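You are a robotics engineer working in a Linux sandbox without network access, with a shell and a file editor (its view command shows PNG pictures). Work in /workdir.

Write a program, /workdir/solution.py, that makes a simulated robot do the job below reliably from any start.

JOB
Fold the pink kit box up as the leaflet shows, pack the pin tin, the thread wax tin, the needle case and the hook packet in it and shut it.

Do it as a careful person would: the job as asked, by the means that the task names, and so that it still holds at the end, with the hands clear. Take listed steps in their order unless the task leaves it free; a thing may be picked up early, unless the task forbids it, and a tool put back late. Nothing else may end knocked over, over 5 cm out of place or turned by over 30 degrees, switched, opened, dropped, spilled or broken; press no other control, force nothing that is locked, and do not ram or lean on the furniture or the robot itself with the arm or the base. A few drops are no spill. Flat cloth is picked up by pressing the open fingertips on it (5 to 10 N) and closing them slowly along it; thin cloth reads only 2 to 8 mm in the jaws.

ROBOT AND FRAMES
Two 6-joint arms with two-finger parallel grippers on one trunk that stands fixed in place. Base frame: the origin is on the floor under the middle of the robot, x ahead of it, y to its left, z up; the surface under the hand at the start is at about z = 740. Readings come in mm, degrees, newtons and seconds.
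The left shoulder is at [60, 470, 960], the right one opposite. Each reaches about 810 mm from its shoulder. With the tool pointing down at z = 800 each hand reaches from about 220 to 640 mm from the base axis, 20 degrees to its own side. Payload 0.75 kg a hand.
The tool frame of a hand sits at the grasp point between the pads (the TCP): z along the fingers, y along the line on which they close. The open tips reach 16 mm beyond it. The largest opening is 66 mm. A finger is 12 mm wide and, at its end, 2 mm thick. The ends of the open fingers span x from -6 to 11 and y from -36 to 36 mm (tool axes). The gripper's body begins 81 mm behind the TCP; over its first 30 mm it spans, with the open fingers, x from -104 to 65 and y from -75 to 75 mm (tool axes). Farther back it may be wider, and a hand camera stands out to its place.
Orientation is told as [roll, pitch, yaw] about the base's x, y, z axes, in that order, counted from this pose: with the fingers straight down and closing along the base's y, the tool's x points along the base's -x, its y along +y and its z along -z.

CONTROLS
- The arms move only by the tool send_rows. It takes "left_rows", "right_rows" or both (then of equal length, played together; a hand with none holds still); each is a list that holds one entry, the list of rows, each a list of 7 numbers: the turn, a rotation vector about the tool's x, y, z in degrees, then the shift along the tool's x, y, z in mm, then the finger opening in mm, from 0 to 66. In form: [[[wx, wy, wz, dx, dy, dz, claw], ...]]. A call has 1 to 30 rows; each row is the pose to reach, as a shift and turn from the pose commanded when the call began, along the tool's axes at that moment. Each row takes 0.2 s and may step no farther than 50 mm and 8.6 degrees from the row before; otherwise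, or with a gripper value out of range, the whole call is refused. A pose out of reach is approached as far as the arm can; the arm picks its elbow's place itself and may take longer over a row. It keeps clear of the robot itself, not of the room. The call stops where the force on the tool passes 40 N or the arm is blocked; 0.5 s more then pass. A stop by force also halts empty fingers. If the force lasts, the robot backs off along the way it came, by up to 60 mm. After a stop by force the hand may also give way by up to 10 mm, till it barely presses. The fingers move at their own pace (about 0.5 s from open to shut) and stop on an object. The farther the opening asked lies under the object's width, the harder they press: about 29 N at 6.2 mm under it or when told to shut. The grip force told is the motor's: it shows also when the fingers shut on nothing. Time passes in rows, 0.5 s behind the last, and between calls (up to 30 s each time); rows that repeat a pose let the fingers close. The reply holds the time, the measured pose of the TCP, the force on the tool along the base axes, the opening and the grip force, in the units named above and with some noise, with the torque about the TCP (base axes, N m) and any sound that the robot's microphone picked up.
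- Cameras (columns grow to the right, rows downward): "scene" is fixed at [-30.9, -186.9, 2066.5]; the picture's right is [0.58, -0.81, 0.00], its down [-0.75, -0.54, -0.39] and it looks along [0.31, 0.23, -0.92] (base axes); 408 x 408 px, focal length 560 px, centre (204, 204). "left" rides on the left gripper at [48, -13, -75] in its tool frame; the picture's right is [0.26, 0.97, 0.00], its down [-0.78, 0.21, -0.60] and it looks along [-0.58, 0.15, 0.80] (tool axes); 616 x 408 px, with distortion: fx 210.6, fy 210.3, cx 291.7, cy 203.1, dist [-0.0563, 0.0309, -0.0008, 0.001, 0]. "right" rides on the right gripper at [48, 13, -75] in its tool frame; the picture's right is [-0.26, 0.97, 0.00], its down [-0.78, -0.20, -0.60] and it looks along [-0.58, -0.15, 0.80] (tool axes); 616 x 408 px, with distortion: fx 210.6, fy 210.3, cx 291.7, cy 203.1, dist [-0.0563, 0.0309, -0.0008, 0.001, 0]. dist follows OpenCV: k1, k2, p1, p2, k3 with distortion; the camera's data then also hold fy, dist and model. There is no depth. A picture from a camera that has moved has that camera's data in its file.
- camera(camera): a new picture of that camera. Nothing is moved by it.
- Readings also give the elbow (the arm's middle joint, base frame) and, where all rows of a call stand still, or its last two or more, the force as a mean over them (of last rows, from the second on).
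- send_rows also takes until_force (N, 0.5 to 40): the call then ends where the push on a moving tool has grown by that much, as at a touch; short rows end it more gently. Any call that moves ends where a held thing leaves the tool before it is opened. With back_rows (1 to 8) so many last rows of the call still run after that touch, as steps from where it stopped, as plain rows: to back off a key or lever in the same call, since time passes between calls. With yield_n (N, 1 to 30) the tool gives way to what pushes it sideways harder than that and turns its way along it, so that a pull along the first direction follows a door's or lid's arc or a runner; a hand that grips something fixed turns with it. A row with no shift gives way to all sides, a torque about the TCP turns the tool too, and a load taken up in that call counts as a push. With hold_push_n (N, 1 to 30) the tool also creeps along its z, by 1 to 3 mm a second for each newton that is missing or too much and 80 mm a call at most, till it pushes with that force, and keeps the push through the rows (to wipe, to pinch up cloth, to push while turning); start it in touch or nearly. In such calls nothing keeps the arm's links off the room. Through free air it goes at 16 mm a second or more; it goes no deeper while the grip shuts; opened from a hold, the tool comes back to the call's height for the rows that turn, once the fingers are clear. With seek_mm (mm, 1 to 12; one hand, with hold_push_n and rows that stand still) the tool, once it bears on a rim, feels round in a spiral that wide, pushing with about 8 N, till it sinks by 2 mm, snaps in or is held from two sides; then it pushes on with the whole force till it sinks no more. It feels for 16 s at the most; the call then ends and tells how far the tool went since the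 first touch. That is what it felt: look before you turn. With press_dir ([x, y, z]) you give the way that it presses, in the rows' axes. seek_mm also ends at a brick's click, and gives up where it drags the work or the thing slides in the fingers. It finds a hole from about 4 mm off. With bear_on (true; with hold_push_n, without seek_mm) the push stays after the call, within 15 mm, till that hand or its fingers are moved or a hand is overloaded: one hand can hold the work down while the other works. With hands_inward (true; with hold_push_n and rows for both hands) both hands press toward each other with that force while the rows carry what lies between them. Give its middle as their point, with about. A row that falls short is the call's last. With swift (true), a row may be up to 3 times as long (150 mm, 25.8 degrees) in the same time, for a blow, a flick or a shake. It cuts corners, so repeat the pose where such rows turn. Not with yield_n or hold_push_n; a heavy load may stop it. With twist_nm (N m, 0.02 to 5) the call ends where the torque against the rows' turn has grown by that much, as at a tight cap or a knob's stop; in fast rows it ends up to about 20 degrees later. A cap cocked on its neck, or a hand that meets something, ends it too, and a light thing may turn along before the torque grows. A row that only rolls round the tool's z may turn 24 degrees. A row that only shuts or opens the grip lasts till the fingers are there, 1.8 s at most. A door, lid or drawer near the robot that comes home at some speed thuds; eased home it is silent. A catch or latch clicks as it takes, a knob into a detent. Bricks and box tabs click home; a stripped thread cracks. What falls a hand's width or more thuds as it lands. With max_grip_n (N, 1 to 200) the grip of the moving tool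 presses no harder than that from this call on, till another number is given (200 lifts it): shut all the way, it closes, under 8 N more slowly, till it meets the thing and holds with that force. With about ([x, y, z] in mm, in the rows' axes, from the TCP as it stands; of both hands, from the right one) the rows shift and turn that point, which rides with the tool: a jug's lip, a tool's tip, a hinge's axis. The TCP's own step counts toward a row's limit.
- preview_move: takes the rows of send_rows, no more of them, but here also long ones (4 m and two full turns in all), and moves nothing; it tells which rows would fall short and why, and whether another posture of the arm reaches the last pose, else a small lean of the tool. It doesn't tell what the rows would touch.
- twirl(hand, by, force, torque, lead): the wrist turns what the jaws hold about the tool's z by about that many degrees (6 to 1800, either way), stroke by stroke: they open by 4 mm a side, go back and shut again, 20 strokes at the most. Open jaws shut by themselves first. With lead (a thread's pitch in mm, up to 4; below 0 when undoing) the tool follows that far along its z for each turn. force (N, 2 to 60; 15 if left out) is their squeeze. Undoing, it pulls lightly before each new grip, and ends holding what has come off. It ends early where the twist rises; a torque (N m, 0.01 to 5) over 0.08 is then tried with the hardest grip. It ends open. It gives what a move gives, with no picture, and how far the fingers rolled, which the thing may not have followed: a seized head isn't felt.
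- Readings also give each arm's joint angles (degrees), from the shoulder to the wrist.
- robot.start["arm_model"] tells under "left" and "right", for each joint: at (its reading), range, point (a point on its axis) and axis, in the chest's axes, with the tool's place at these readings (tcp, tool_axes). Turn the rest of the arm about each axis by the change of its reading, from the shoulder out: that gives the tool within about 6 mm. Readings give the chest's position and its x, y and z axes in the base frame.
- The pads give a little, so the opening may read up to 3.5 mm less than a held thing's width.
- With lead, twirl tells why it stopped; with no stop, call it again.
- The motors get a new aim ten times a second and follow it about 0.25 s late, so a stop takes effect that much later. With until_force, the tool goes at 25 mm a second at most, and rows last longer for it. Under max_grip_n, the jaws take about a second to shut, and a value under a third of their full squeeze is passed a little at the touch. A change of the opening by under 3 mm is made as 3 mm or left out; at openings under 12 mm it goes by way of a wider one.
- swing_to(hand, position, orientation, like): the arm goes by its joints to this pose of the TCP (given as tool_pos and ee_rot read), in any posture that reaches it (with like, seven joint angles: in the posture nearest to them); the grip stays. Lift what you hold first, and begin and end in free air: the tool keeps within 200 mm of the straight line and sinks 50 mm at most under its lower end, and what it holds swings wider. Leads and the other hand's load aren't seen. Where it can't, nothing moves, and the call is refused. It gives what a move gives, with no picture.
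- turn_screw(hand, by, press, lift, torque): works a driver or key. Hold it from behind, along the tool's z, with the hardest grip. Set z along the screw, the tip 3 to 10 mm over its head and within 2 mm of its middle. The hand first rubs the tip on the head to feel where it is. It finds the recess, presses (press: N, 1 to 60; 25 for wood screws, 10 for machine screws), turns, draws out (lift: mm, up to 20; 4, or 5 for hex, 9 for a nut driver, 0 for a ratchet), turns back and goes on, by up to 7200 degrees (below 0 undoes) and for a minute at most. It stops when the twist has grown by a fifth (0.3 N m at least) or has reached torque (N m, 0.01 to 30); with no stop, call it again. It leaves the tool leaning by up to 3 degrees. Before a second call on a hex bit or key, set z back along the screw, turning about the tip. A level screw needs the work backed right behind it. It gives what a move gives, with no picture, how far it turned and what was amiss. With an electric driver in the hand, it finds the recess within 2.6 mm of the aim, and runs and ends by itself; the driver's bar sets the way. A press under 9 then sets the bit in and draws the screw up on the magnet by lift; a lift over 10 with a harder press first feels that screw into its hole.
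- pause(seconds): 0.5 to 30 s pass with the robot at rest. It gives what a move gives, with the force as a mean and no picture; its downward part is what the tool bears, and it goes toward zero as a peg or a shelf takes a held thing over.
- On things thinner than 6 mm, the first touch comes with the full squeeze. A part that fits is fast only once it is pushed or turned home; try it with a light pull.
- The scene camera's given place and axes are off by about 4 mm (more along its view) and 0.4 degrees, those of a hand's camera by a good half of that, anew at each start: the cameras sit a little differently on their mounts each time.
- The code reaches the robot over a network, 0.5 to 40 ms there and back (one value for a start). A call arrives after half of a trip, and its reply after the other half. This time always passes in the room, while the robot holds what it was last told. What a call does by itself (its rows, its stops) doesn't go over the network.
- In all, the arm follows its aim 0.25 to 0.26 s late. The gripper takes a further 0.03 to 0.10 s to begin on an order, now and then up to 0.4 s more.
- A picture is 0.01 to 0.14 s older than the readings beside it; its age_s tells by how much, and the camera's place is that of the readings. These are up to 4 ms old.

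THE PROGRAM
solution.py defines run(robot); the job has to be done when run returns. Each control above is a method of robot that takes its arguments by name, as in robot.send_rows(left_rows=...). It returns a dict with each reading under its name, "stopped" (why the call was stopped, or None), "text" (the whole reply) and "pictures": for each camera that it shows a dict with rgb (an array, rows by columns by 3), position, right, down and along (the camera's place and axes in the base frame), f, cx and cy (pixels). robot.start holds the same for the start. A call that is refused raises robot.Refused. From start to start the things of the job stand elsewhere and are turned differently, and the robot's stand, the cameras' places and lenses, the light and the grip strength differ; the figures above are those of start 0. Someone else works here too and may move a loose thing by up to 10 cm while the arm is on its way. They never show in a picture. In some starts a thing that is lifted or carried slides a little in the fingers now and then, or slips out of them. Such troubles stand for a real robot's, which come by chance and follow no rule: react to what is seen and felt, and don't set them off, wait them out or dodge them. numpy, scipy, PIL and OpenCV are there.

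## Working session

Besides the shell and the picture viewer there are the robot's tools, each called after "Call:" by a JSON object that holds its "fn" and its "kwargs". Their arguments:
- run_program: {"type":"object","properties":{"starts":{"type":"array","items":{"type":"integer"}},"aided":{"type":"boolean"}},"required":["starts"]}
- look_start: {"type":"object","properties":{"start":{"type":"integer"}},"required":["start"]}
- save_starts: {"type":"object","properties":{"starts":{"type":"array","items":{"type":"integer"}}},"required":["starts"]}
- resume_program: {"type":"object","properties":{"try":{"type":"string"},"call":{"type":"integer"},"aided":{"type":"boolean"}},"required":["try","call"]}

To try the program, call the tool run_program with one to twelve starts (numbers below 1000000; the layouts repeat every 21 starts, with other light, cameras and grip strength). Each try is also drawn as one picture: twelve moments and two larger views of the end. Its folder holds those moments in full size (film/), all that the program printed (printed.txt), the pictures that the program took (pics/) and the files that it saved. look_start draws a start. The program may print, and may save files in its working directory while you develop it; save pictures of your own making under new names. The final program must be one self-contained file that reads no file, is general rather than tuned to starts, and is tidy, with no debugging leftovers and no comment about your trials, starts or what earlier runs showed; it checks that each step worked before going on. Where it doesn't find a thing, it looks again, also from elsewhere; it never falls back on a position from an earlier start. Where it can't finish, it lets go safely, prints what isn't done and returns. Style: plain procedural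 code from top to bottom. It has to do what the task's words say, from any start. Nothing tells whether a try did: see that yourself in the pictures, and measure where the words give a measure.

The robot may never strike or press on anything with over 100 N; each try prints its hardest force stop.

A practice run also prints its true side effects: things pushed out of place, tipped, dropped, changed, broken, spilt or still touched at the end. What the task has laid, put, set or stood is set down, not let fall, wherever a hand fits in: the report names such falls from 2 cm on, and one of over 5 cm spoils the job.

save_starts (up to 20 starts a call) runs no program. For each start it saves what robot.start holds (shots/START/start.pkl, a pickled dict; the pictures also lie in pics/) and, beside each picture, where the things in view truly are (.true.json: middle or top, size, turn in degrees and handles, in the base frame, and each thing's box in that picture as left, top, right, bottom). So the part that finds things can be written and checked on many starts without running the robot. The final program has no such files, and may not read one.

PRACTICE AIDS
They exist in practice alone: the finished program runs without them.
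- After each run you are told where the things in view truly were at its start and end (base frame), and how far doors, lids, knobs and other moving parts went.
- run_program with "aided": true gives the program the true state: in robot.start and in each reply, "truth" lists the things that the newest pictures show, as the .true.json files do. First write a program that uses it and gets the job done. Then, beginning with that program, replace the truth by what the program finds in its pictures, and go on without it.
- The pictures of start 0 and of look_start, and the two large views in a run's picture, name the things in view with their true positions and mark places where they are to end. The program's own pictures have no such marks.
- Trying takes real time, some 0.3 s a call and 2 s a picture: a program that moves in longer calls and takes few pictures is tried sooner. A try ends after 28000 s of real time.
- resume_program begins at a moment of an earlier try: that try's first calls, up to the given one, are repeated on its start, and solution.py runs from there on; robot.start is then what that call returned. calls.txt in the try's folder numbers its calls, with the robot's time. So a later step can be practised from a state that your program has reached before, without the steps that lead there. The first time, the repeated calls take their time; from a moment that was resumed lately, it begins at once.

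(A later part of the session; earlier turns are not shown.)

View /workdir/view/scenes_a.png

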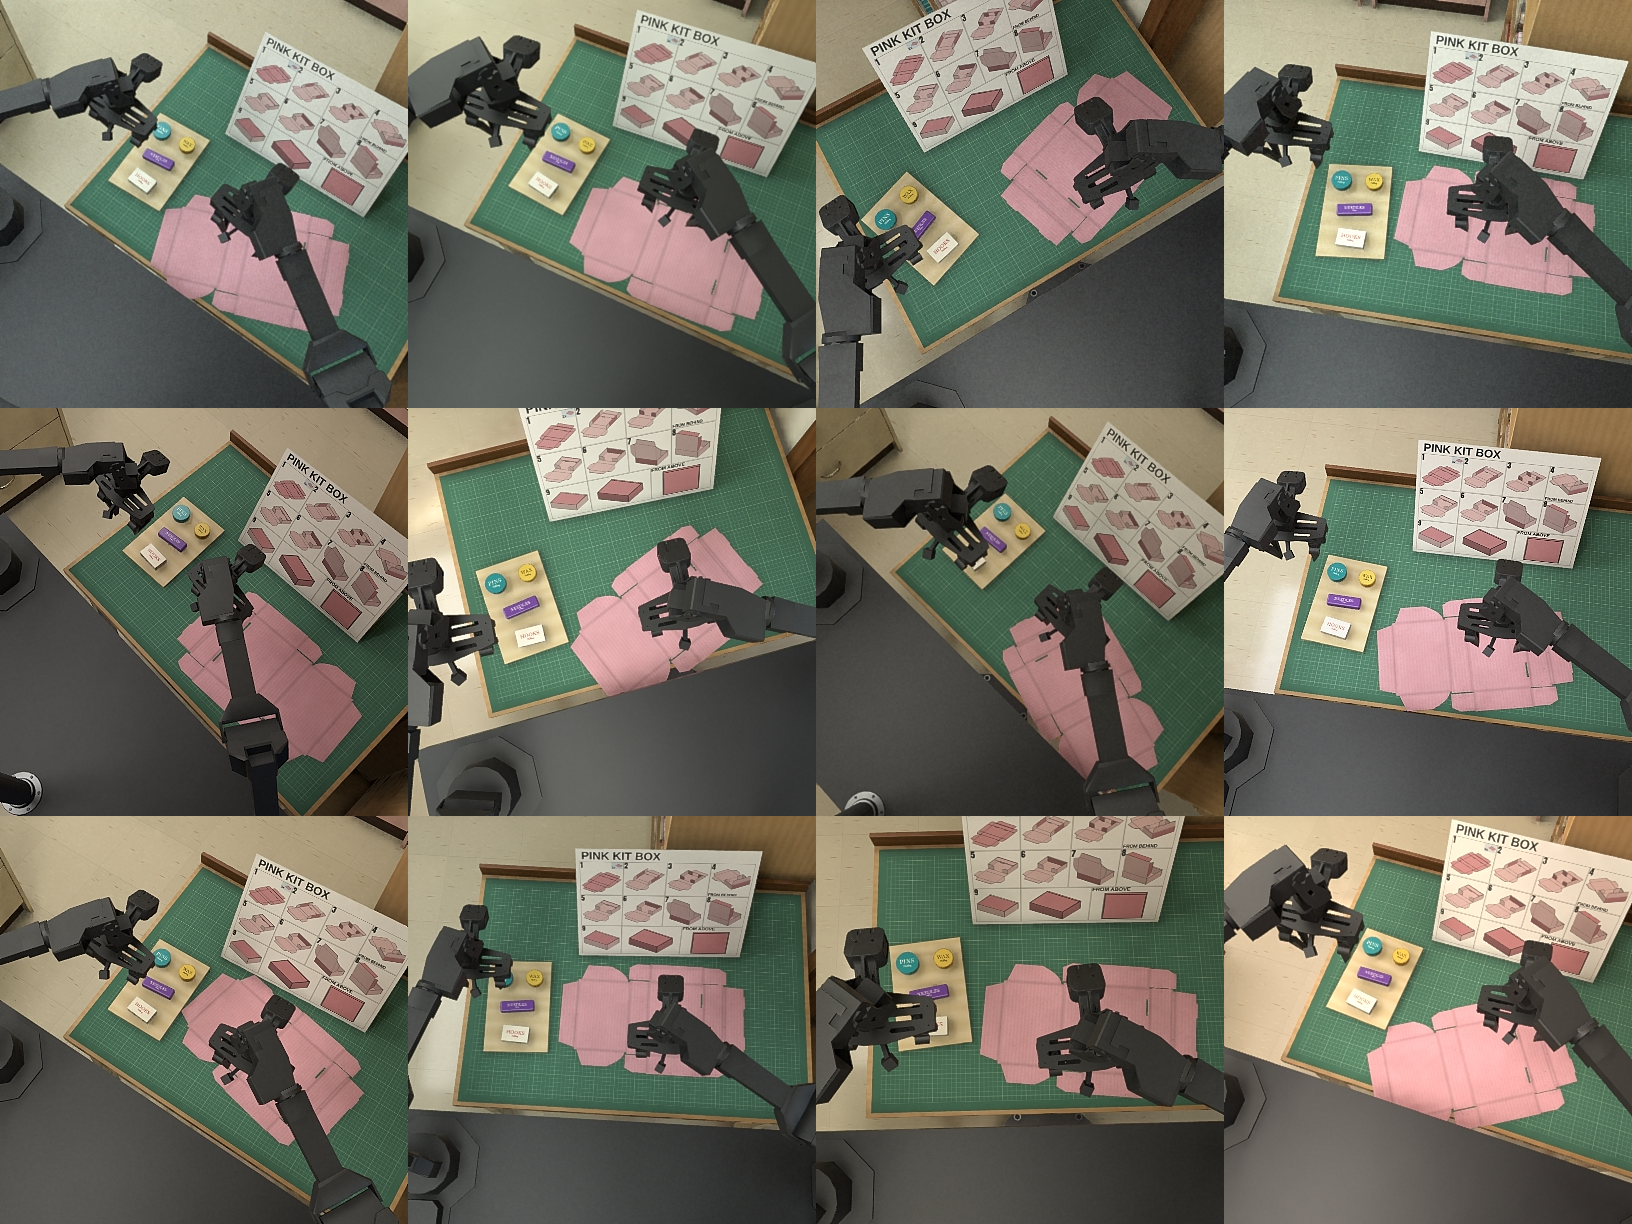

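View /workdir/view/r0.png

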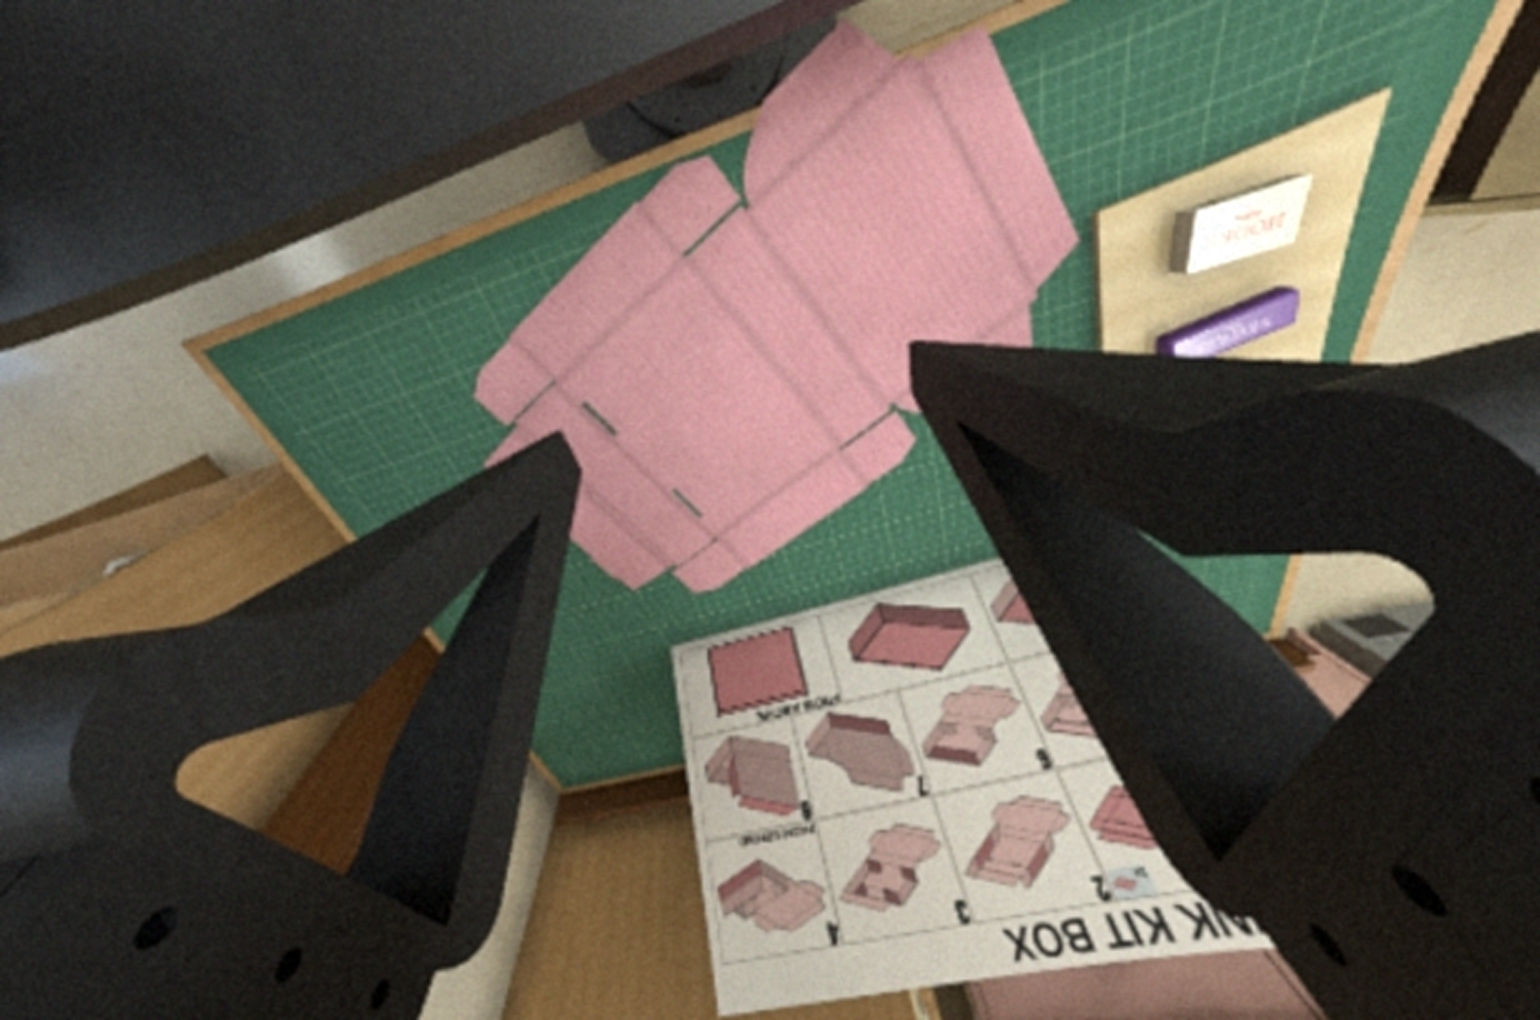

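View /workdir/view/s0.png

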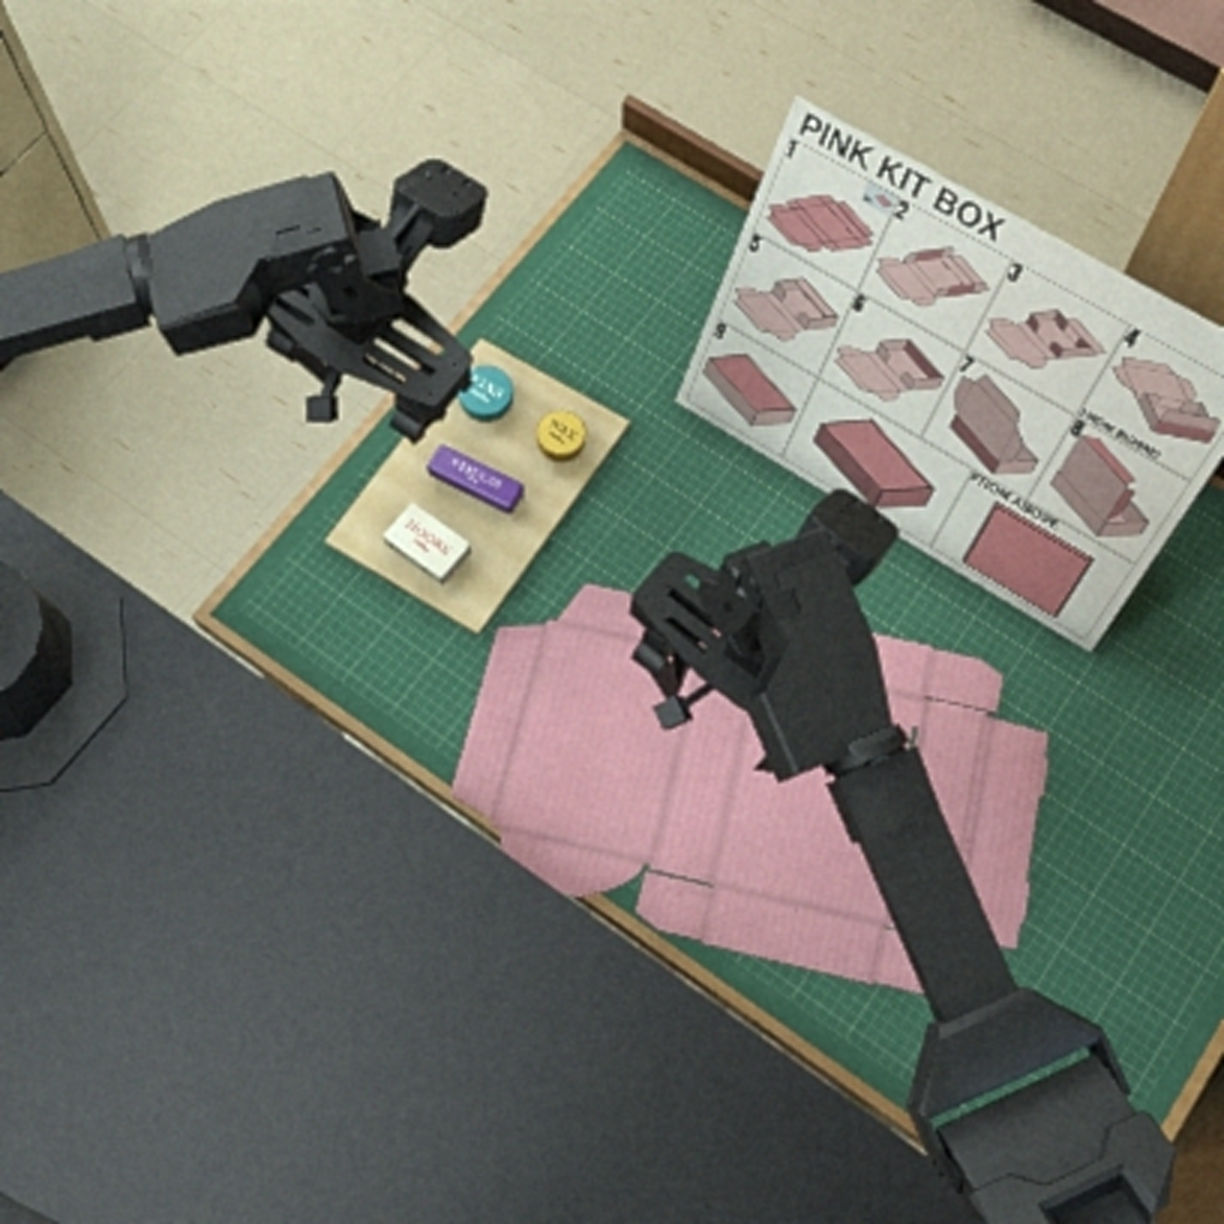

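```bash
cd /workdir; python3 - <<'E'
import json,pickle,numpy as np,collections
acc=collections.defaultdict(list)
for i in range(20):
    T={}
    for c in ['scene','left','right']:
        for t in json.load(open(f'shots/{i}/pics/000_{c}.true.json'))['things']: T[t['name']]=t
    b=T['pink kit box']
    # yaw from pivots
    if 'pink kit box lid flap' in T: 
        d=np.array(T['pink kit box lid flap']['pivot'][:2])-np.array(b['centre'][:2]); a=np.arctan2(d[1],d[0])-np.pi/2
    else: a=np.radians(b['yaw'])
    R=np.array([[np.cos(a),np.sin(a),0],[-np.sin(a),np.cos(a),0],[0,0,1]])
    c=np.array(b['centre'])
    for n,t in T.items():
        if 'pivot' in t:
            acc[n].append(np.r_[R@(t['centre']-c),R@(t['pivot']-c),R@t['axis'],R@(t['handles'][0]-c) if 'handles' in t else [0,0,0],t['shut_open'],t['now']])
np.set_printoptions(precision=1,suppress=True,linewidth=200)
for n,v in acc.items(): print(n.ljust(36),len(v),np.mean(v,0), np.std(v,0).max().round(1))
s=[pickle.load(open(f'shots/{i}/start.pkl','rb')) for i in range(20)]
for x in s: print(x['left_tool_pos'],x['right_tool_pos'],x['pictures']['scene']['position'],x['pictures']['scene']['f'],x['pictures']['left']['f'],x['arm_model']['left']['point'][1],x['chest position'])
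E
```

```text
pink kit box left back ear           17 [-120.6   95.4    0.  -121.2   68.3    0.     1.     0.     0.  -110.8  115.7    0.    90.     0.     0. ] 0.6
pink kit box back wall               20 [ 0.2 95.9  0.   0.1 71.7  0.   1.   0.   0.   0.   0.   0.  90.   0.   0. ] 0.4
pink kit box left side               20 [-120.4   -0.1    0.   -96.4   -0.1    0.    -0.     1.     0.     0.     0.     0.    90.     0.     0. ] 0.5
pink kit box left lid wing           12 [-110.1  189.4    0.   -91.9  186.5    0.    -0.     1.     0.  -124.1  200.3    0.    90.     0.     0. ] 0.5
pink kit box lid                     14 [  0.1 186.5   0.    0.2 119.7   0.    1.   -0.    0.    0.    0.    0.   90.    0.    0. ] 0.4
pink kit box lid flap                12 [ -0.  272.4   0.    0.  252.7   0.    1.    0.    0.   -0.1 284.9   0.   90.    0.    0. ] 0.5
pink kit box left front ear          15 [-120.1  -97.4    0.  -121.   -68.3    0.    -1.    -0.     0.  -110.5 -120.3    0.    90.     0.     0. ] 0.7
pink kit box right back ear          17 [120.4  95.5   0.  121.2  68.5   0.    1.    0.    0.  116.4 116.    0.   90.    0.    0. ] 0.5
pink kit box front wall              19 [  0.1 -95.7   0.    0.1 -71.6   0.   -1.   -0.    0.    0.    0.    0.   90.    0.    0. ] 0.5
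pink kit box right lid wing          6 [110.1 189.5   0.   92.3 186.5   0.   -0.   -1.    0.  124.1 200.5   0.   90.    0.    0. ] 0.5
pink kit box right side              12 [120.7   0.3   0.   96.5   0.2   0.    0.   -1.    0.    0.    0.    0.   90.    0.    0. ] 0.5
pink kit box right front ear         7 [ 120.9  -97.1    0.   121.3  -67.7    0.    -1.    -0.     0.   116.5 -119.9    0.    90.     0.     0. ] 0.8
pink kit box wall top                12 [   0.4 -123.1    0.     0.3 -119.7    0.    -1.    -0.     0.     0.     0.     0.    90.     0.     0. ] 0.7
pink kit box inner wall              8 [   0.6 -149.9    0.     0.2 -126.4    0.    -1.    -0.     0.     0.7 -165.6    0.    90.     0.     0. ] 0.8
[325.9, 262.9, 1091.8] [287.3, -42.7, 1068.7] [ -30.9 -186.9 2066.5] 560.5 210.6 [60.0, 470.0, 0.0] [0.0, 0.0, 960.0]
[326.9, 261.5, 1096.5] [351.3, -41.2, 995.1] [  76.9  -36.2 1748.6] 428.4 210.6 [60.0, 470.0, 0.0] [0.1, -0.1, 960.0]
[352.7, 327.9, 1032.0] [282.2, -67.0, 1069.2] [ 195.3  162.8 1818.5] 452.1 210.6 [60.0, 470.0, 0.0] [-0.0, 0.1, 960.0]
[419.1, 338.6, 1028.3] [353.5, -12.8, 994.7] [  69.3   50.  1741.7] 442.5 210.6 [60.0, 470.0, 0.0] [-0.1, 0.1, 960.1]
[336.6, 248.2, 1040.8] [351.5, -35.2, 995.4] [   7.8 -338.4 2101.4] 560.5 210.6 [60.0, 470.0, 0.0] [-0.0, 0.0, 960.1]
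[326.6, 382.9, 1089.4] [288.6, 21.1, 994.5] [ 214.9  162.  1782.1] 433.9 210.6 [60.0, 470.0, 0.0] [-0.1, 0.1, 960.0]
[301.8, 185.6, 1119.7] [351.1, -43.4, 995.5] [ 173.   -97.8 1839. ] 426.7 210.6 [60.0, 470.0, 0.0] [0.0, -0.0, 960.2]
[425.7, 346.1, 1042.3] [282.9, -63.2, 1045.0] [ -81.5   10.2 2059.9] 560.5 210.6 [60.0, 470.0, 0.0] [0.0, 0.1, 960.3]
[322.9, 266.5, 1083.3] [287.1, -41.1, 1065.6] [  18.8 -133.6 2078.6] 560.5 210.6 [60.0, 470.0, 0.0] [0.1, -0.0, 959.9]
[425.7, 358.0, 1023.3] [289.9, -9.1, 1039.8] [  60.    80.4 2107.2] 560.5 210.6 [60.0, 470.0, 0.0] [-0.1, -0.1, 960.1]
[321.0, 268.9, 1102.8] [289.8, -13.6, 1037.2] [ 206.2   82.3 1792. ] 489.2 210.6 [60.0, 470.0, 0.0] [-0.0, 0.0, 960.1]
[359.4, 279.1, 1076.7] [348.0, -64.1, 995.2] [  66.3   -9.6 1740. ] 434.4 210.6 [60.0, 470.0, 0.0] [-0.1, -0.0, 960.1]
[297.6, 293.5, 1108.5] [346.5, -73.8, 1032.3] [ 191.9 -680.  1404.2] 413.9 210.6 [60.0, 470.0, 0.0] [0.1, 0.1, 960.1]
[386.9, 358.5, 1032.9] [354.1, -8.0, 994.6] [ 103.   -39.9 1762.1] 395.4 210.6 [60.0, 470.0, 0.0] [-0.1, -0.1, 960.1]
[308.9, 282.6, 1126.6] [288.0, -34.0, 1043.9] [ 228.2  697.1 1419.1] 475.2 210.6 [60.0, 470.0, 0.0] [0.0, 0.1, 959.9]
[336.3, 289.7, 1039.7] [352.0, -31.6, 995.2] [ 151.5   23.4 1766.5] 459.8 210.6 [60.0, 470.0, 0.0] [0.0, 0.1, 959.9]
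[394.7, 324.7, 1042.4] [353.8, -11.1, 994.3] [ 162.6   50.2 1783. ] 445.8 210.6 [60.0, 470.0, 0.0] [0.0, 0.1, 960.1]
[332.5, 254.5, 1074.0] [354.2, -3.1, 994.2] [ 206.6   50.  1778.4] 400.5 210.6 [60.0, 470.0, 0.0] [-0.1, 0.1, 960.2]
[395.3, 375.6, 1066.1] [353.5, -8.0, 994.4] [-268.3  927.6 2121.6] 560.5 210.6 [60.0, 470.0, 0.0] [-0.0, 0.1, 960.0]
[346.6, 325.7, 1106.3] [352.3, -37.0, 1033.2] [ 232.1 -671.4 1371.7] 420.2 210.6 [60.0, 470.0, 0.0] [0.1, -0.2, 960.1]
```

View /workdir/view/scenes_b.png

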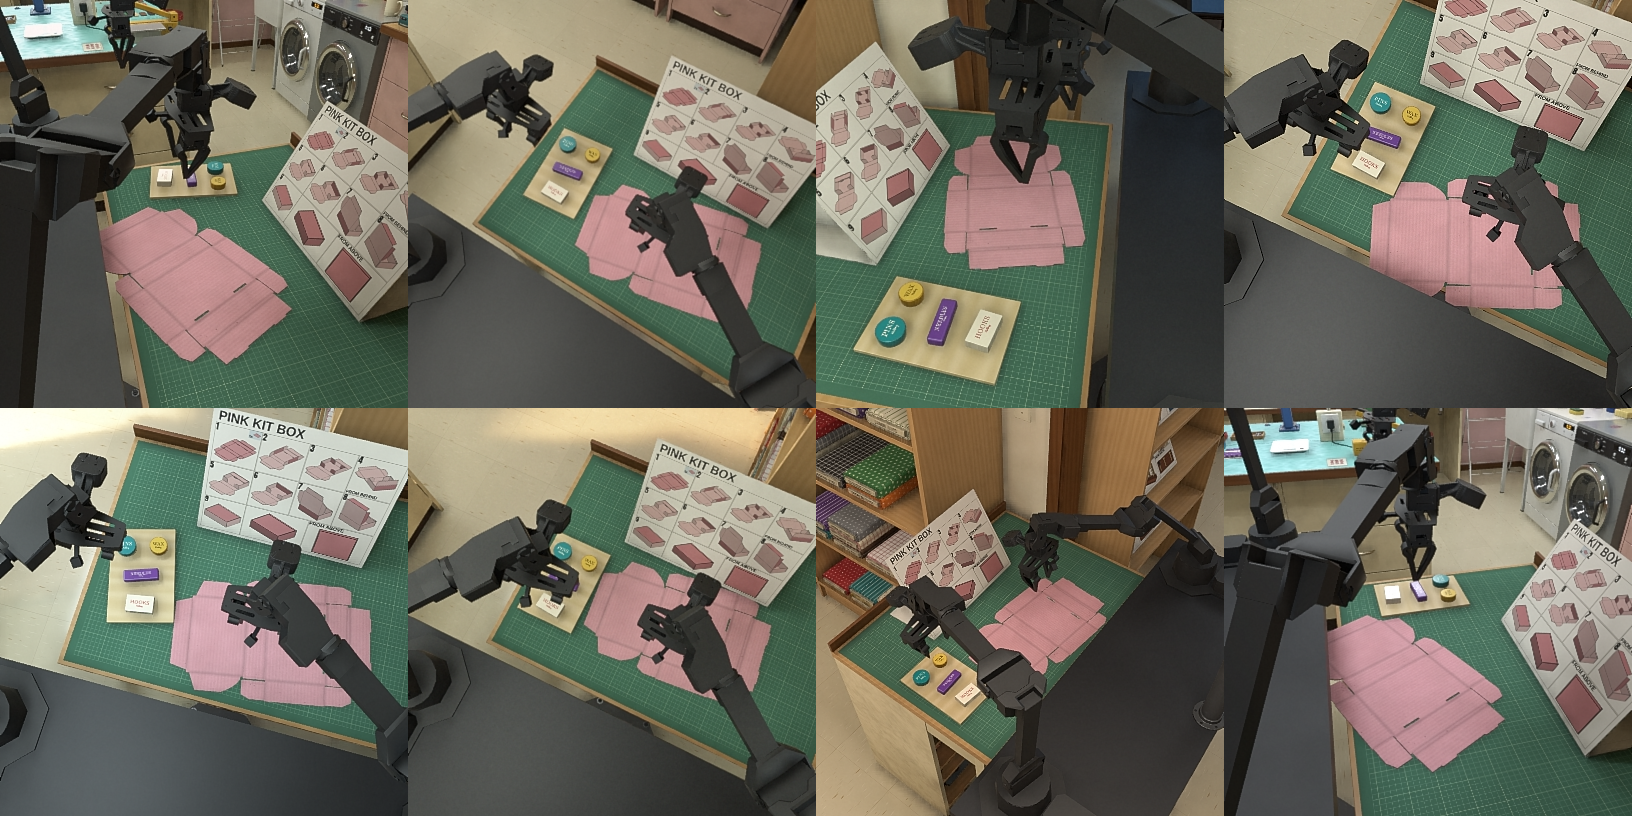

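```bash
cd /workdir; mkdir -p dev; cat > dev/base0.py <<'E'
import numpy as np, cv2, pickle, time
from scipy.spatial.transform import Rotation as Rot
np.set_printoptions(precision=1,suppress=True,linewidth=200)
R0=np.diag([-1.,1,-1])
S={}
def rpy2R(a): return Rot.from_euler('xyz',a,degrees=True).as_matrix()@R0
def R2rpy(R): return Rot.from_matrix(R@R0).as_euler('xyz',degrees=True)
def meas(h,r=None):
    r=r or S['last']
    return np.array(r[h+'_tool_pos'],float),rpy2R(r[h+'_ee_rot'])
def init(robot):
    S['robot']=robot;S['last']=robot.start
    S['cmd']={h:meas(h) for h in('left','right')}
    S['claw']={h:robot.start[h+'_gripper_width'] for h in('left','right')}
def rows_for(h,poses):
    p0,Ra=S['cmd'][h]
    return [[*Rot.from_matrix(Ra.T@R).as_rotvec(degrees=True),*(Ra.T@(p-p0)),c] for p,R,c in poses]
def line(p0,Ra,p1,Rb,c,step=40,dstep=8):
    rv=Rot.from_matrix(Ra.T@Rb).as_rotvec()
    n=int(max(1,np.ceil(np.linalg.norm(p1-p0)/step),np.ceil(np.degrees(np.linalg.norm(rv))/dstep)))
    return [(p0+(p1-p0)*k/n,Ra@Rot.from_rotvec(rv*k/n).as_matrix(),c) for k in range(1,n+1)]
def move(h,p,R,c=None,step=40,dstep=8,**kw):
    c=S['claw'][h] if c is None else c
    L=line(*S['cmd'][h],np.array(p,float),R,c,step,dstep)
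    for i in range(0,len(L),30):
        r=S['robot'].send_rows(**{h+'_rows':[[[float(v) for v in x] for x in rows_for(h,L[i:i+30])]]},**kw)
        S['last']=r;S['cmd'][h]=L[i:i+30][-1][:2];S['claw'][h]=c
        if r['stopped']: print('STOP',r['text']);S['cmd'][h]=meas(h);break
    print(h,'cmd',np.array(p,float),R2rpy(R),'got',r[h+'_tool_pos'],r[h+'_ee_rot'],'F',r[h+'_contact_force'],'q',r[h+'_joint angles'])
    return r
E
cat dev/base0.py > solution.py; cat >> solution.py <<'E'
def run(robot):
    init(robot)
    print(dir(robot))
    r=move('right',[400,-100,1000],rpy2R([0,-25,0]))
    print(r['text']);print(r.keys(),r['pictures'].keys())
    r=robot.camera(camera='right');print(r['text']);print(r.keys(),r['pictures'].keys())
    for y in (-170,-60,50):
        for x,z in ((560,940),(540,880)):
            move('right',[x,y,z],rpy2R([0,-20,0]));robot.camera(camera='right')
    move('right',[400,-100,1000],rpy2R([0,0,0]))
    for p in ([380,-150,880],[350,0,880],[330,100,880]):
        move('right',p,rpy2R([0,25,0]));robot.camera(camera='right')
    move('right',[300,-400,1000],rpy2R([0,0,0]));robot.camera(camera='scene')
E
```

```text
(no output)
```

Call:
{"fn": "run_program", "kwargs": {"starts": [0], "aided": true}}

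```text
start 0: the program ran to its end; ended at 17 s after 23 calls; force stops 0; side effects: none; picture: runs/002_start0/film.png
truly, at the start (base frame, mm): pink kit box middle [385.0, -100.0, 741.0], turned 22.0 degrees; pin tin middle [511.0, 339.0, 757.0], turned -87.0 degrees; pink kit box inside top [384.0, -99.0, 743.0], turned 22.0 degrees; thread wax tin middle [516.0, 259.0, 757.0], turned -87.0 degrees; needle case middle [439.0, 295.0, 757.0], turned -83.0 degrees; hook packet middle [366.0, 291.0, 757.0], turned -92.0 degrees; pink kit box left back ear middle [237.0, -58.0, 741.0], turned to 0.0 degrees (shut 90.0, open 0.0); pink kit box back wall middle [349.0, -12.0, 741.0], turned to -0.0 degrees (shut 90.0, open 0.0); pink kit box left side middle [273.0, -146.0, 741.0], turned to 0.0 degrees (shut 90.0, open 0.0); pink kit box left lid wing middle [211.0, 33.0, 741.0], turned to 0.0 degrees (shut 90.0, open 0.0); pink kit box lid middle [315.0, 72.0, 741.0], turned to 0.0 degrees (shut 90.0, open 0.0); notions board middle [444.0, 295.0, 744.0], turned -87.0 degrees; pink kit box lid flap middle [282.0, 152.0, 741.0], turned to 0.0 degrees (shut 90.0, open 0.0); pink kit box left front ear middle [310.0, -236.0, 741.0], turned to -0.0 degrees (shut 90.0, open 0.0); pink kit box right back ear middle [460.0, 33.0, 741.0], turned to 0.0 degrees (shut 90.0, open 0.0); pink kit box front wall middle [421.0, -189.0, 741.0], turned to -0.0 degrees (shut 90.0, open 0.0)
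truly, at the end (base frame, mm): pink kit box middle [385.0, -100.0, 741.0], turned 22.0 degrees; pin tin middle [511.0, 339.0, 757.0], turned -87.0 degrees; pink kit box inside top [384.0, -99.0, 743.0], turned 22.0 degrees; thread wax tin middle [516.0, 259.0, 757.0], turned -87.0 degrees; needle case middle [439.0, 295.0, 757.0], turned -83.0 degrees; hook packet middle [366.0, 291.0, 757.0], turned -92.0 degrees; pink kit box left front ear middle [310.0, -236.0, 741.0], turned to -0.0 degrees (shut 90.0, open 0.0); pink kit box inner wall middle [441.0, -239.0, 741.0], turned to 0.0 degrees (shut 90.0, open 0.0); pink kit box wall top middle [431.0, -214.0, 741.0], turned to -0.0 degrees (shut 90.0, open 0.0); notions board middle [444.0, 295.0, 744.0], turned -87.0 degrees; pink kit box lid flap middle [282.0, 152.0, 741.0], turned to 0.0 degrees (shut 90.0, open 0.0); pink kit box front wall middle [421.0, -189.0, 741.0], turned to -0.0 degrees (shut 90.0, open 0.0); pink kit box right lid wing middle [415.0, 116.0, 741.0], turned to 0.0 degrees (shut 90.0, open 0.0); pink kit box left side middle [273.0, -146.0, 741.0], turned to 0.0 degrees (shut 90.0, open 0.0); pink kit box lid middle [315.0, 72.0, 741.0], turned to 0.0 degrees (shut 90.0, open 0.0); weaving frame leaflet middle [495.0, -855.0, 933.0], turned -90.0 degrees
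truly, parts that move: pink kit box left back ear turns from 90 (shut) to 0 (open) degrees: 0 at the start, 0 to 0 on the way, 0 at the end; pink kit box back wall turns from 90 (shut) to 0 (open) degrees: -0 at the start, -0 to -0 on the way, -0 at the end; pink kit box left side turns from 90 (shut) to 0 (open) degrees: 0 at the start, 0 to 0 on the way, 0 at the end; pink kit box left lid wing turns from 90 (shut) to 0 (open) degrees: 0 at the start, 0 to 0 on the way, 0 at the end; pink kit box lid turns from 90 (shut) to 0 (open) degrees: 0 at the start, 0 to 0 on the way, 0 at the end; pink kit box lid flap turns from 90 (shut) to 0 (open) degrees: 0 at the start, 0 to 0 on the way, 0 at the end; pink kit box left front ear turns from 90 (shut) to 0 (open) degrees: -0 at the start, -0 to -0 on the way, -0 at the end; pink kit box right back ear turns from 90 (shut) to 0 (open) degrees: 0 at the start, 0 to 0 on the way, 0 at the end
_force: 0.0
right_joint angles: [55.5, 20.0, 0.0, 79.1, -21.1, 69.0, 60.7]
right_elbow: [149.9, -340.1, 1221.9]
right joints allow a turn about the tool's z of: [110.0, -230.0]
chest position: [0.0, 0.0, 960.0]
chest axes: [[1.0, 0.0, 0.0], [0.0, 1.0, 0.0], [0.0, 0.0, 1.0]]
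dict_keys(['stopped', 'text', 'time_s', 'left_tool_pos', 'left_ee_rot', 'left_contact_force', 'left_moment', 'left_gripper_width', 'left_grip_force', 'left_joint angles', 'left_elbow', 'right_tool_pos', 'right_ee_rot', 'right_contact_force', 'right_moment', 'right_gripper_width', 'right_grip_force', 'right_joint angles', 'right_elbow', "right joints allow a turn about the tool's z of", 'chest position', 'chest axes', 'truth', 'pictures']) dict_keys([])
taken
dict_keys(['stopped', 'text', 'taken', 'truth', 'pictures']) dict_keys(['right'])
right cmd [ 560. -170.  940.] [  0. -20.   0.] got [556.8, -170.2, 941.6] [0.4, -20.0, -0.2] F [-14.3, -10.0, -3.5] q [34.9, 36.1, 0.0, 61.2, -12.0, 66.4, 38.2]
right cmd [ 540. -170.  880.] [  0. -20.   0.] got [541.7, -169.0, 886.3] [0.8, -20.0, -0.4] F [3.7, 2.0, 3.5] q [35.8, 36.1, 0.0, 72.0, -13.3, 55.8, 42.0]
right cmd [560. -60. 940.] [  0. -20.   0.] got [557.6, -74.5, 936.4] [0.6, -20.1, -0.4] F [-8.9, -8.7, -1.2] q [42.5, 60.5, 0.0, 16.3, -13.1, 87.9, 41.5]
right cmd [540. -60. 880.] [  0. -20.   0.] got [533.8, -77.3, 850.0] [-1.4, -17.9, 0.4] F [18.8, 18.9, -2.2] q [43.9, 53.7, 0.0, 45.8, -14.2, 69.0, 47.5]
right cmd [560.  50. 940.] [  0. -20.   0.] got [542.8, -43.3, 892.9] [0.6, -20.1, -0.4] F [-3.7, -4.2, 1.3] q [45.8, 66.0, 0.0, 14.0, -14.0, 85.6, 45.3]
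right cmd [540.  50. 880.] [  0. -20.   0.] got [517.5, -47.7, 806.1] [-1.6, -18.0, 0.4] F [18.3, 19.6, -4.8] q [47.2, 59.9, 0.0, 42.2, -15.3, 67.3, 51.6]
right cmd [ 400. -100. 1000.] [0. 0. 0.] got [382.4, -193.0, 940.6] [0.0, 0.3, 0.0] F [9.0, 8.8, -0.6] q [40.6, 16.0, 0.0, 91.7, 0.2, 72.5, 40.5]
right cmd [ 380. -150.  880.] [ 0. 25.  0.] got [364.0, -241.5, 833.7] [0.9, 23.9, 0.6] F [-0.8, -0.5, 2.1] q [30.4, 30.0, 0.0, 95.3, 12.9, 75.6, 24.5]
right cmd [350.   0. 880.] [ 0. 25.  0.] got [332.8, -96.4, 831.6] [0.4, 24.7, 0.3] F [-9.9, -10.6, 1.7] q [46.3, 42.0, 0.0, 73.6, 18.0, 82.2, 40.7]
right cmd [330. 100. 880.] [ 0. 25.  0.] got [312.9, 3.9, 831.2] [0.2, 24.6, 0.1] F [-13.2, -16.9, 0.5] q [54.6, 58.0, 0.0, 42.7, 20.0, 93.8, 53.3]
right cmd [ 300. -400. 1000.] [0. 0. 0.] got [284.5, -491.4, 942.7] [1.4, 0.5, 0.2] F [8.1, -1.3, -0.4] q [-6.7, -20.1, 0.0, 133.6, 1.5, 67.2, -7.5]
```

```bash
cd /workdir; ls runs/002_start0 runs/002_start0/*/; cat runs/002_start0/calls.txt | cut -c1-200; head -50 runs/002_start0/printed.txt
```

```text
runs/002_start0:
calls.txt
film
film.png
pics
printed.txt
solution.py

runs/002_start0/film/:
00_0s.png
01_0s.png
02_5s.png
03_5s.png
04_11s.png
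05_11s.png
06_17s.png
07_17s.png
08_17s.png
09_17s.png
10_17s.png
11_17s.png

runs/002_start0/pics/:
000_left.json
000_left.png
000_right.json
000_right.png
000_scene.json
000_scene.png
002_right.json
002_right.png
004_right.json
004_right.png
006_right.json
006_right.png
009_right.json
009_right.png
011_right.json
011_right.png
013_right.json
013_right.png
015_right.json
015_right.png
019_right.json
019_right.png
021_right.json
021_right.png
023_right.json
023_right.png
026_scene.json
026_scene.png
1 1.4 s send_rows
2 1.4 s camera
3 2.9 s send_rows
4 2.9 s camera
5 3.8 s send_rows
6 3.8 s camera
7 5.2 s send_rows
8 5.2 s camera
9 6.2 s send_rows
10 6.2 s camera
11 7.2 s send_rows
12 7.2 s camera
13 8.2 s send_rows
14 8.2 s camera
15 10.0 s send_rows
16 11.3 s send_rows
17 11.3 s camera
18 12.7 s send_rows
19 12.7 s camera
20 13.8 s send_rows
21 13.8 s camera
22 16.9 s send_rows
23 16.9 s camera
['Refused', '__class__', '__delattr__', '__dict__', '__dir__', '__doc__', '__eq__', '__firstlineno__', '__format__', '__ge__', '__getattr__', '__getattribute__', '__getstate__', '__gt__', '__hash__', '__init__', '__init_subclass__', '__le__', '__lt__', '__module__', '__ne__', '__new__', '__reduce__', '__reduce_ex__', '__repr__', '__setattr__', '__sizeof__', '__static_attributes__', '__str__', '__subclasshook__', '__weakref__', '_answer', '_n', 'start']
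right cmd [ 400. -100. 1000.] [  0. -25.   0.] got [397.3, -97.7, 991.7] [-0.9, -23.6, 0.5] F [8.0, 13.7, 1.7] q [55.5, 20.0, 0.0, 79.1, -21.1, 69.0, 60.7]
time_s: 1.4
left_tool_pos: [326.1, 263.2, 1091.7]
left_ee_rot: [0.4, 0.4, -0.1]
left_contact_force: [2.7, -0.3, 2.8]
left_moment: [0.08, 0.25, -0.04]
left_gripper_width: 66.0
left_grip_force: 0.0
left_joint angles: [37.9, -3.6, 0.0, 88.2, 0.0, 96.0, 37.7]
left_elbow: [91.9, 445.2, 1263.0]
right_tool_pos: [397.3, -97.7, 991.7]
right_ee_rot: [-0.9, -23.6, 0.5]
right_contact_force: [8.0, 13.7, 1.7]
right_moment: [-0.11, 0.18, -0.08]
right_gripper_width: 66.0
right_grip_force: 0.0
right_joint angles: [55.5, 20.0, 0.0, 79.1, -21.1, 69.0, 60.7]
right_elbow: [149.9, -340.1, 1221.9]
right joints allow a turn about the tool's z of: [110.0, -230.0]
chest position: [0.0, 0.0, 960.0]
chest axes: [[1.0, 0.0, 0.0], [0.0, 1.0, 0.0], [0.0, 0.0, 1.0]]
dict_keys(['stopped', 'text', 'time_s', 'left_tool_pos', 'left_ee_rot', 'left_contact_force', 'left_moment', 'left_gripper_width', 'left_grip_force', 'left_joint angles', 'left_elbow', 'right_tool_pos', 'right_ee_rot', 'right_contact_force', 'right_moment', 'right_gripper_width', 'right_grip_force', 'right_joint angles', 'right_elbow', "right joints allow a turn about the tool's z of", 'chest position', 'chest axes', 'truth', 'pictures']) dict_keys([])
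taken
dict_keys(['stopped', 'text', 'taken', 'truth', 'pictures']) dict_keys(['right'])
right cmd [ 560. -170.  940.] [  0. -20.   0.] got [556.8, -170.2, 941.6] [0.4, -20.0, -0.2] F [-14.3, -10.0, -3.5] q [34.9, 36.1, 0.0, 61.2, -12.0, 66.4, 38.2]
right cmd [ 540. -170.  880.] [  0. -20.   0.] got [541.7, -169.0, 886.3] [0.8, -20.0, -0.4] F [3.7, 2.0, 3.5] q [35.8, 36.1, 0.0, 72.0, -13.3, 55.8, 42.0]
right cmd [560. -60. 940.] [  0. -20.   0.] got [557.6, -74.5, 936.4] [0.6, -20.1, -0.4] F [-8.9, -8.7, -1.2] q [42.5, 60.5, 0.0, 16.3, -13.1, 87.9, 41.5]
right cmd [540. -60. 880.] [  0. -20.   0.] got [533.8, -77.3, 850.0] [-1.4, -17.9, 0.4] F [18.8, 18.9, -2.2] q [43.9, 53.7, 0.0, 45.8, -14.2, 69.0, 47.5]
right cmd [560.  50. 940.] [  0. -20.   0.] got [542.8, -43.3, 892.9] [0.6, -20.1, -0.4] F [-3.7, -4.2, 1.3] q [45.8, 66.0, 0.0, 14.0, -14.0, 85.6, 45.3]
right cmd [540.  50. 880.] [  0. -20.   0.] got [517.5, -47.7, 806.1] [-1.6, -18.0, 0.4] F [18.3, 19.6, -4.8] q [47.2, 59.9, 0.0, 42.2, -15.3, 67.3, 51.6]
right cmd [ 400. -100. 1000.] [0. 0. 0.] got [382.4, -193.0, 940.6] [0.0, 0.3, 0.0] F [9.0, 8.8, -0.6] q [40.6, 16.0, 0.0, 91.7, 0.2, 72.5, 40.5]
right cmd [ 380. -150.  880.] [ 0. 25.  0.] got [364.0, -241.5, 833.7] [0.9, 23.9, 0.6] F [-0.8, -0.5, 2.1] q [30.4, 30.0, 0.0, 95.3, 12.9, 75.6, 24.5]
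right cmd [350.   0. 880.] [ 0. 25.  0.] got [332.8, -96.4, 831.6] [0.4, 24.7, 0.3] F [-9.9, -10.6, 1.7] q [46.3, 42.0, 0.0, 73.6, 18.0, 82.2, 40.7]
right cmd [330. 100. 880.] [ 0. 25.  0.] got [312.9, 3.9, 831.2] [0.2, 24.6, 0.1] F [-13.2, -16.9, 0.5] q [54.6, 58.0, 0.0, 42.7, 20.0, 93.8, 53.3]
right cmd [ 300. -400. 1000.] [0. 0. 0.] got [284.5, -491.4, 942.7] [1.4, 0.5, 0.2] F [8.1, -1.3, -0.4] q [-6.7, -20.1, 0.0, 133.6, 1.5, 67.2, -7.5]
```

View /workdir/runs/002_start0/film.png

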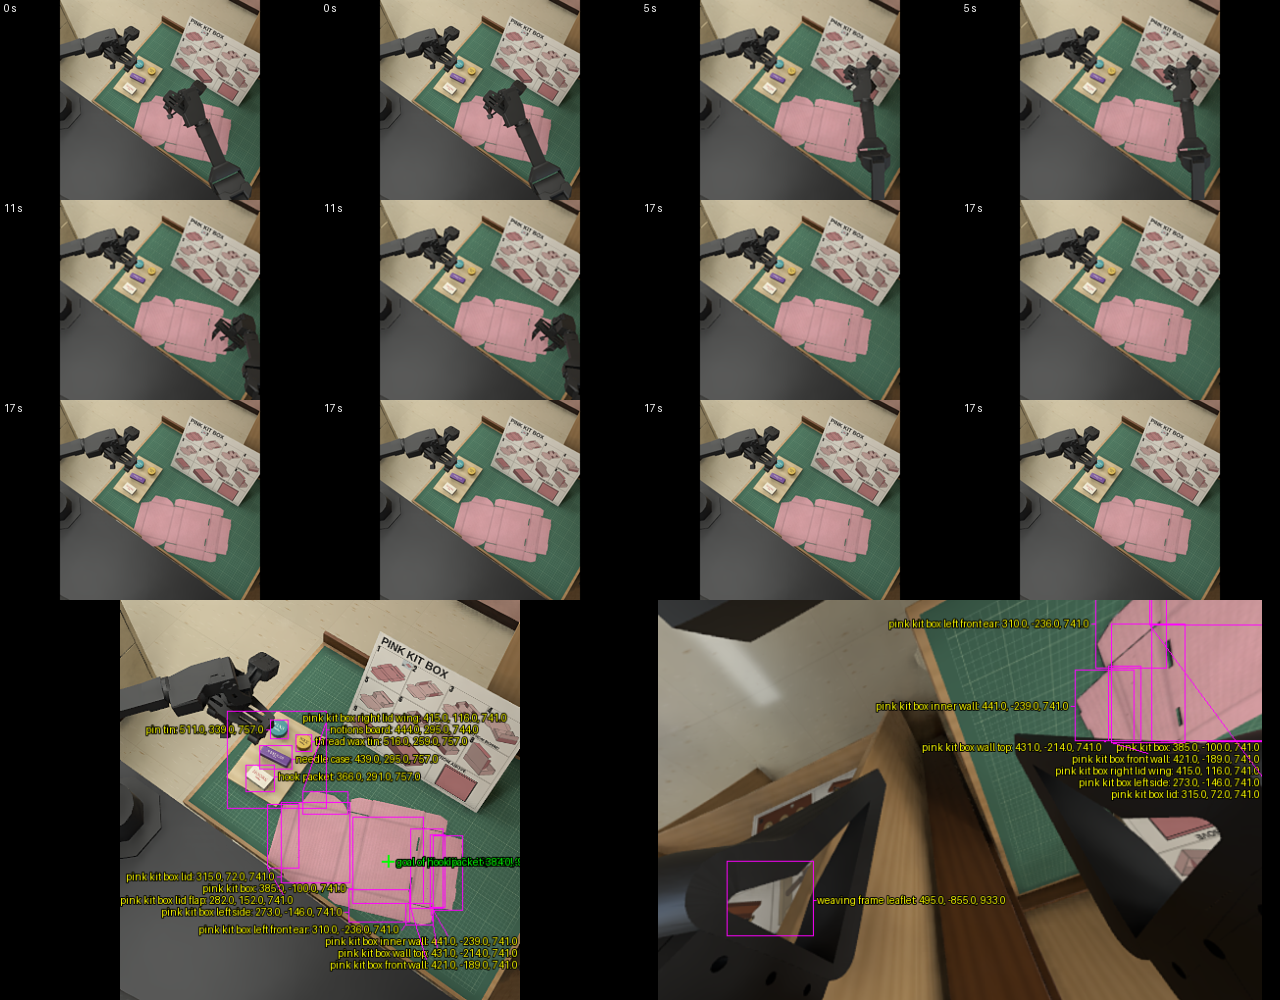

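```bash
cd /workdir; python3 - <<'E'
import cv2, numpy as np
d='runs/002_start0/pics/'
ims=[cv2.rotate(cv2.imread(d+f'{i:03d}_right.png'),cv2.ROTATE_180) for i in (2,4,6,9,11,13)]
cv2.imwrite('view/a.png',np.vstack([np.hstack(ims[:3]),np.hstack(ims[3:])]))
E
```

```text
(no output)
```

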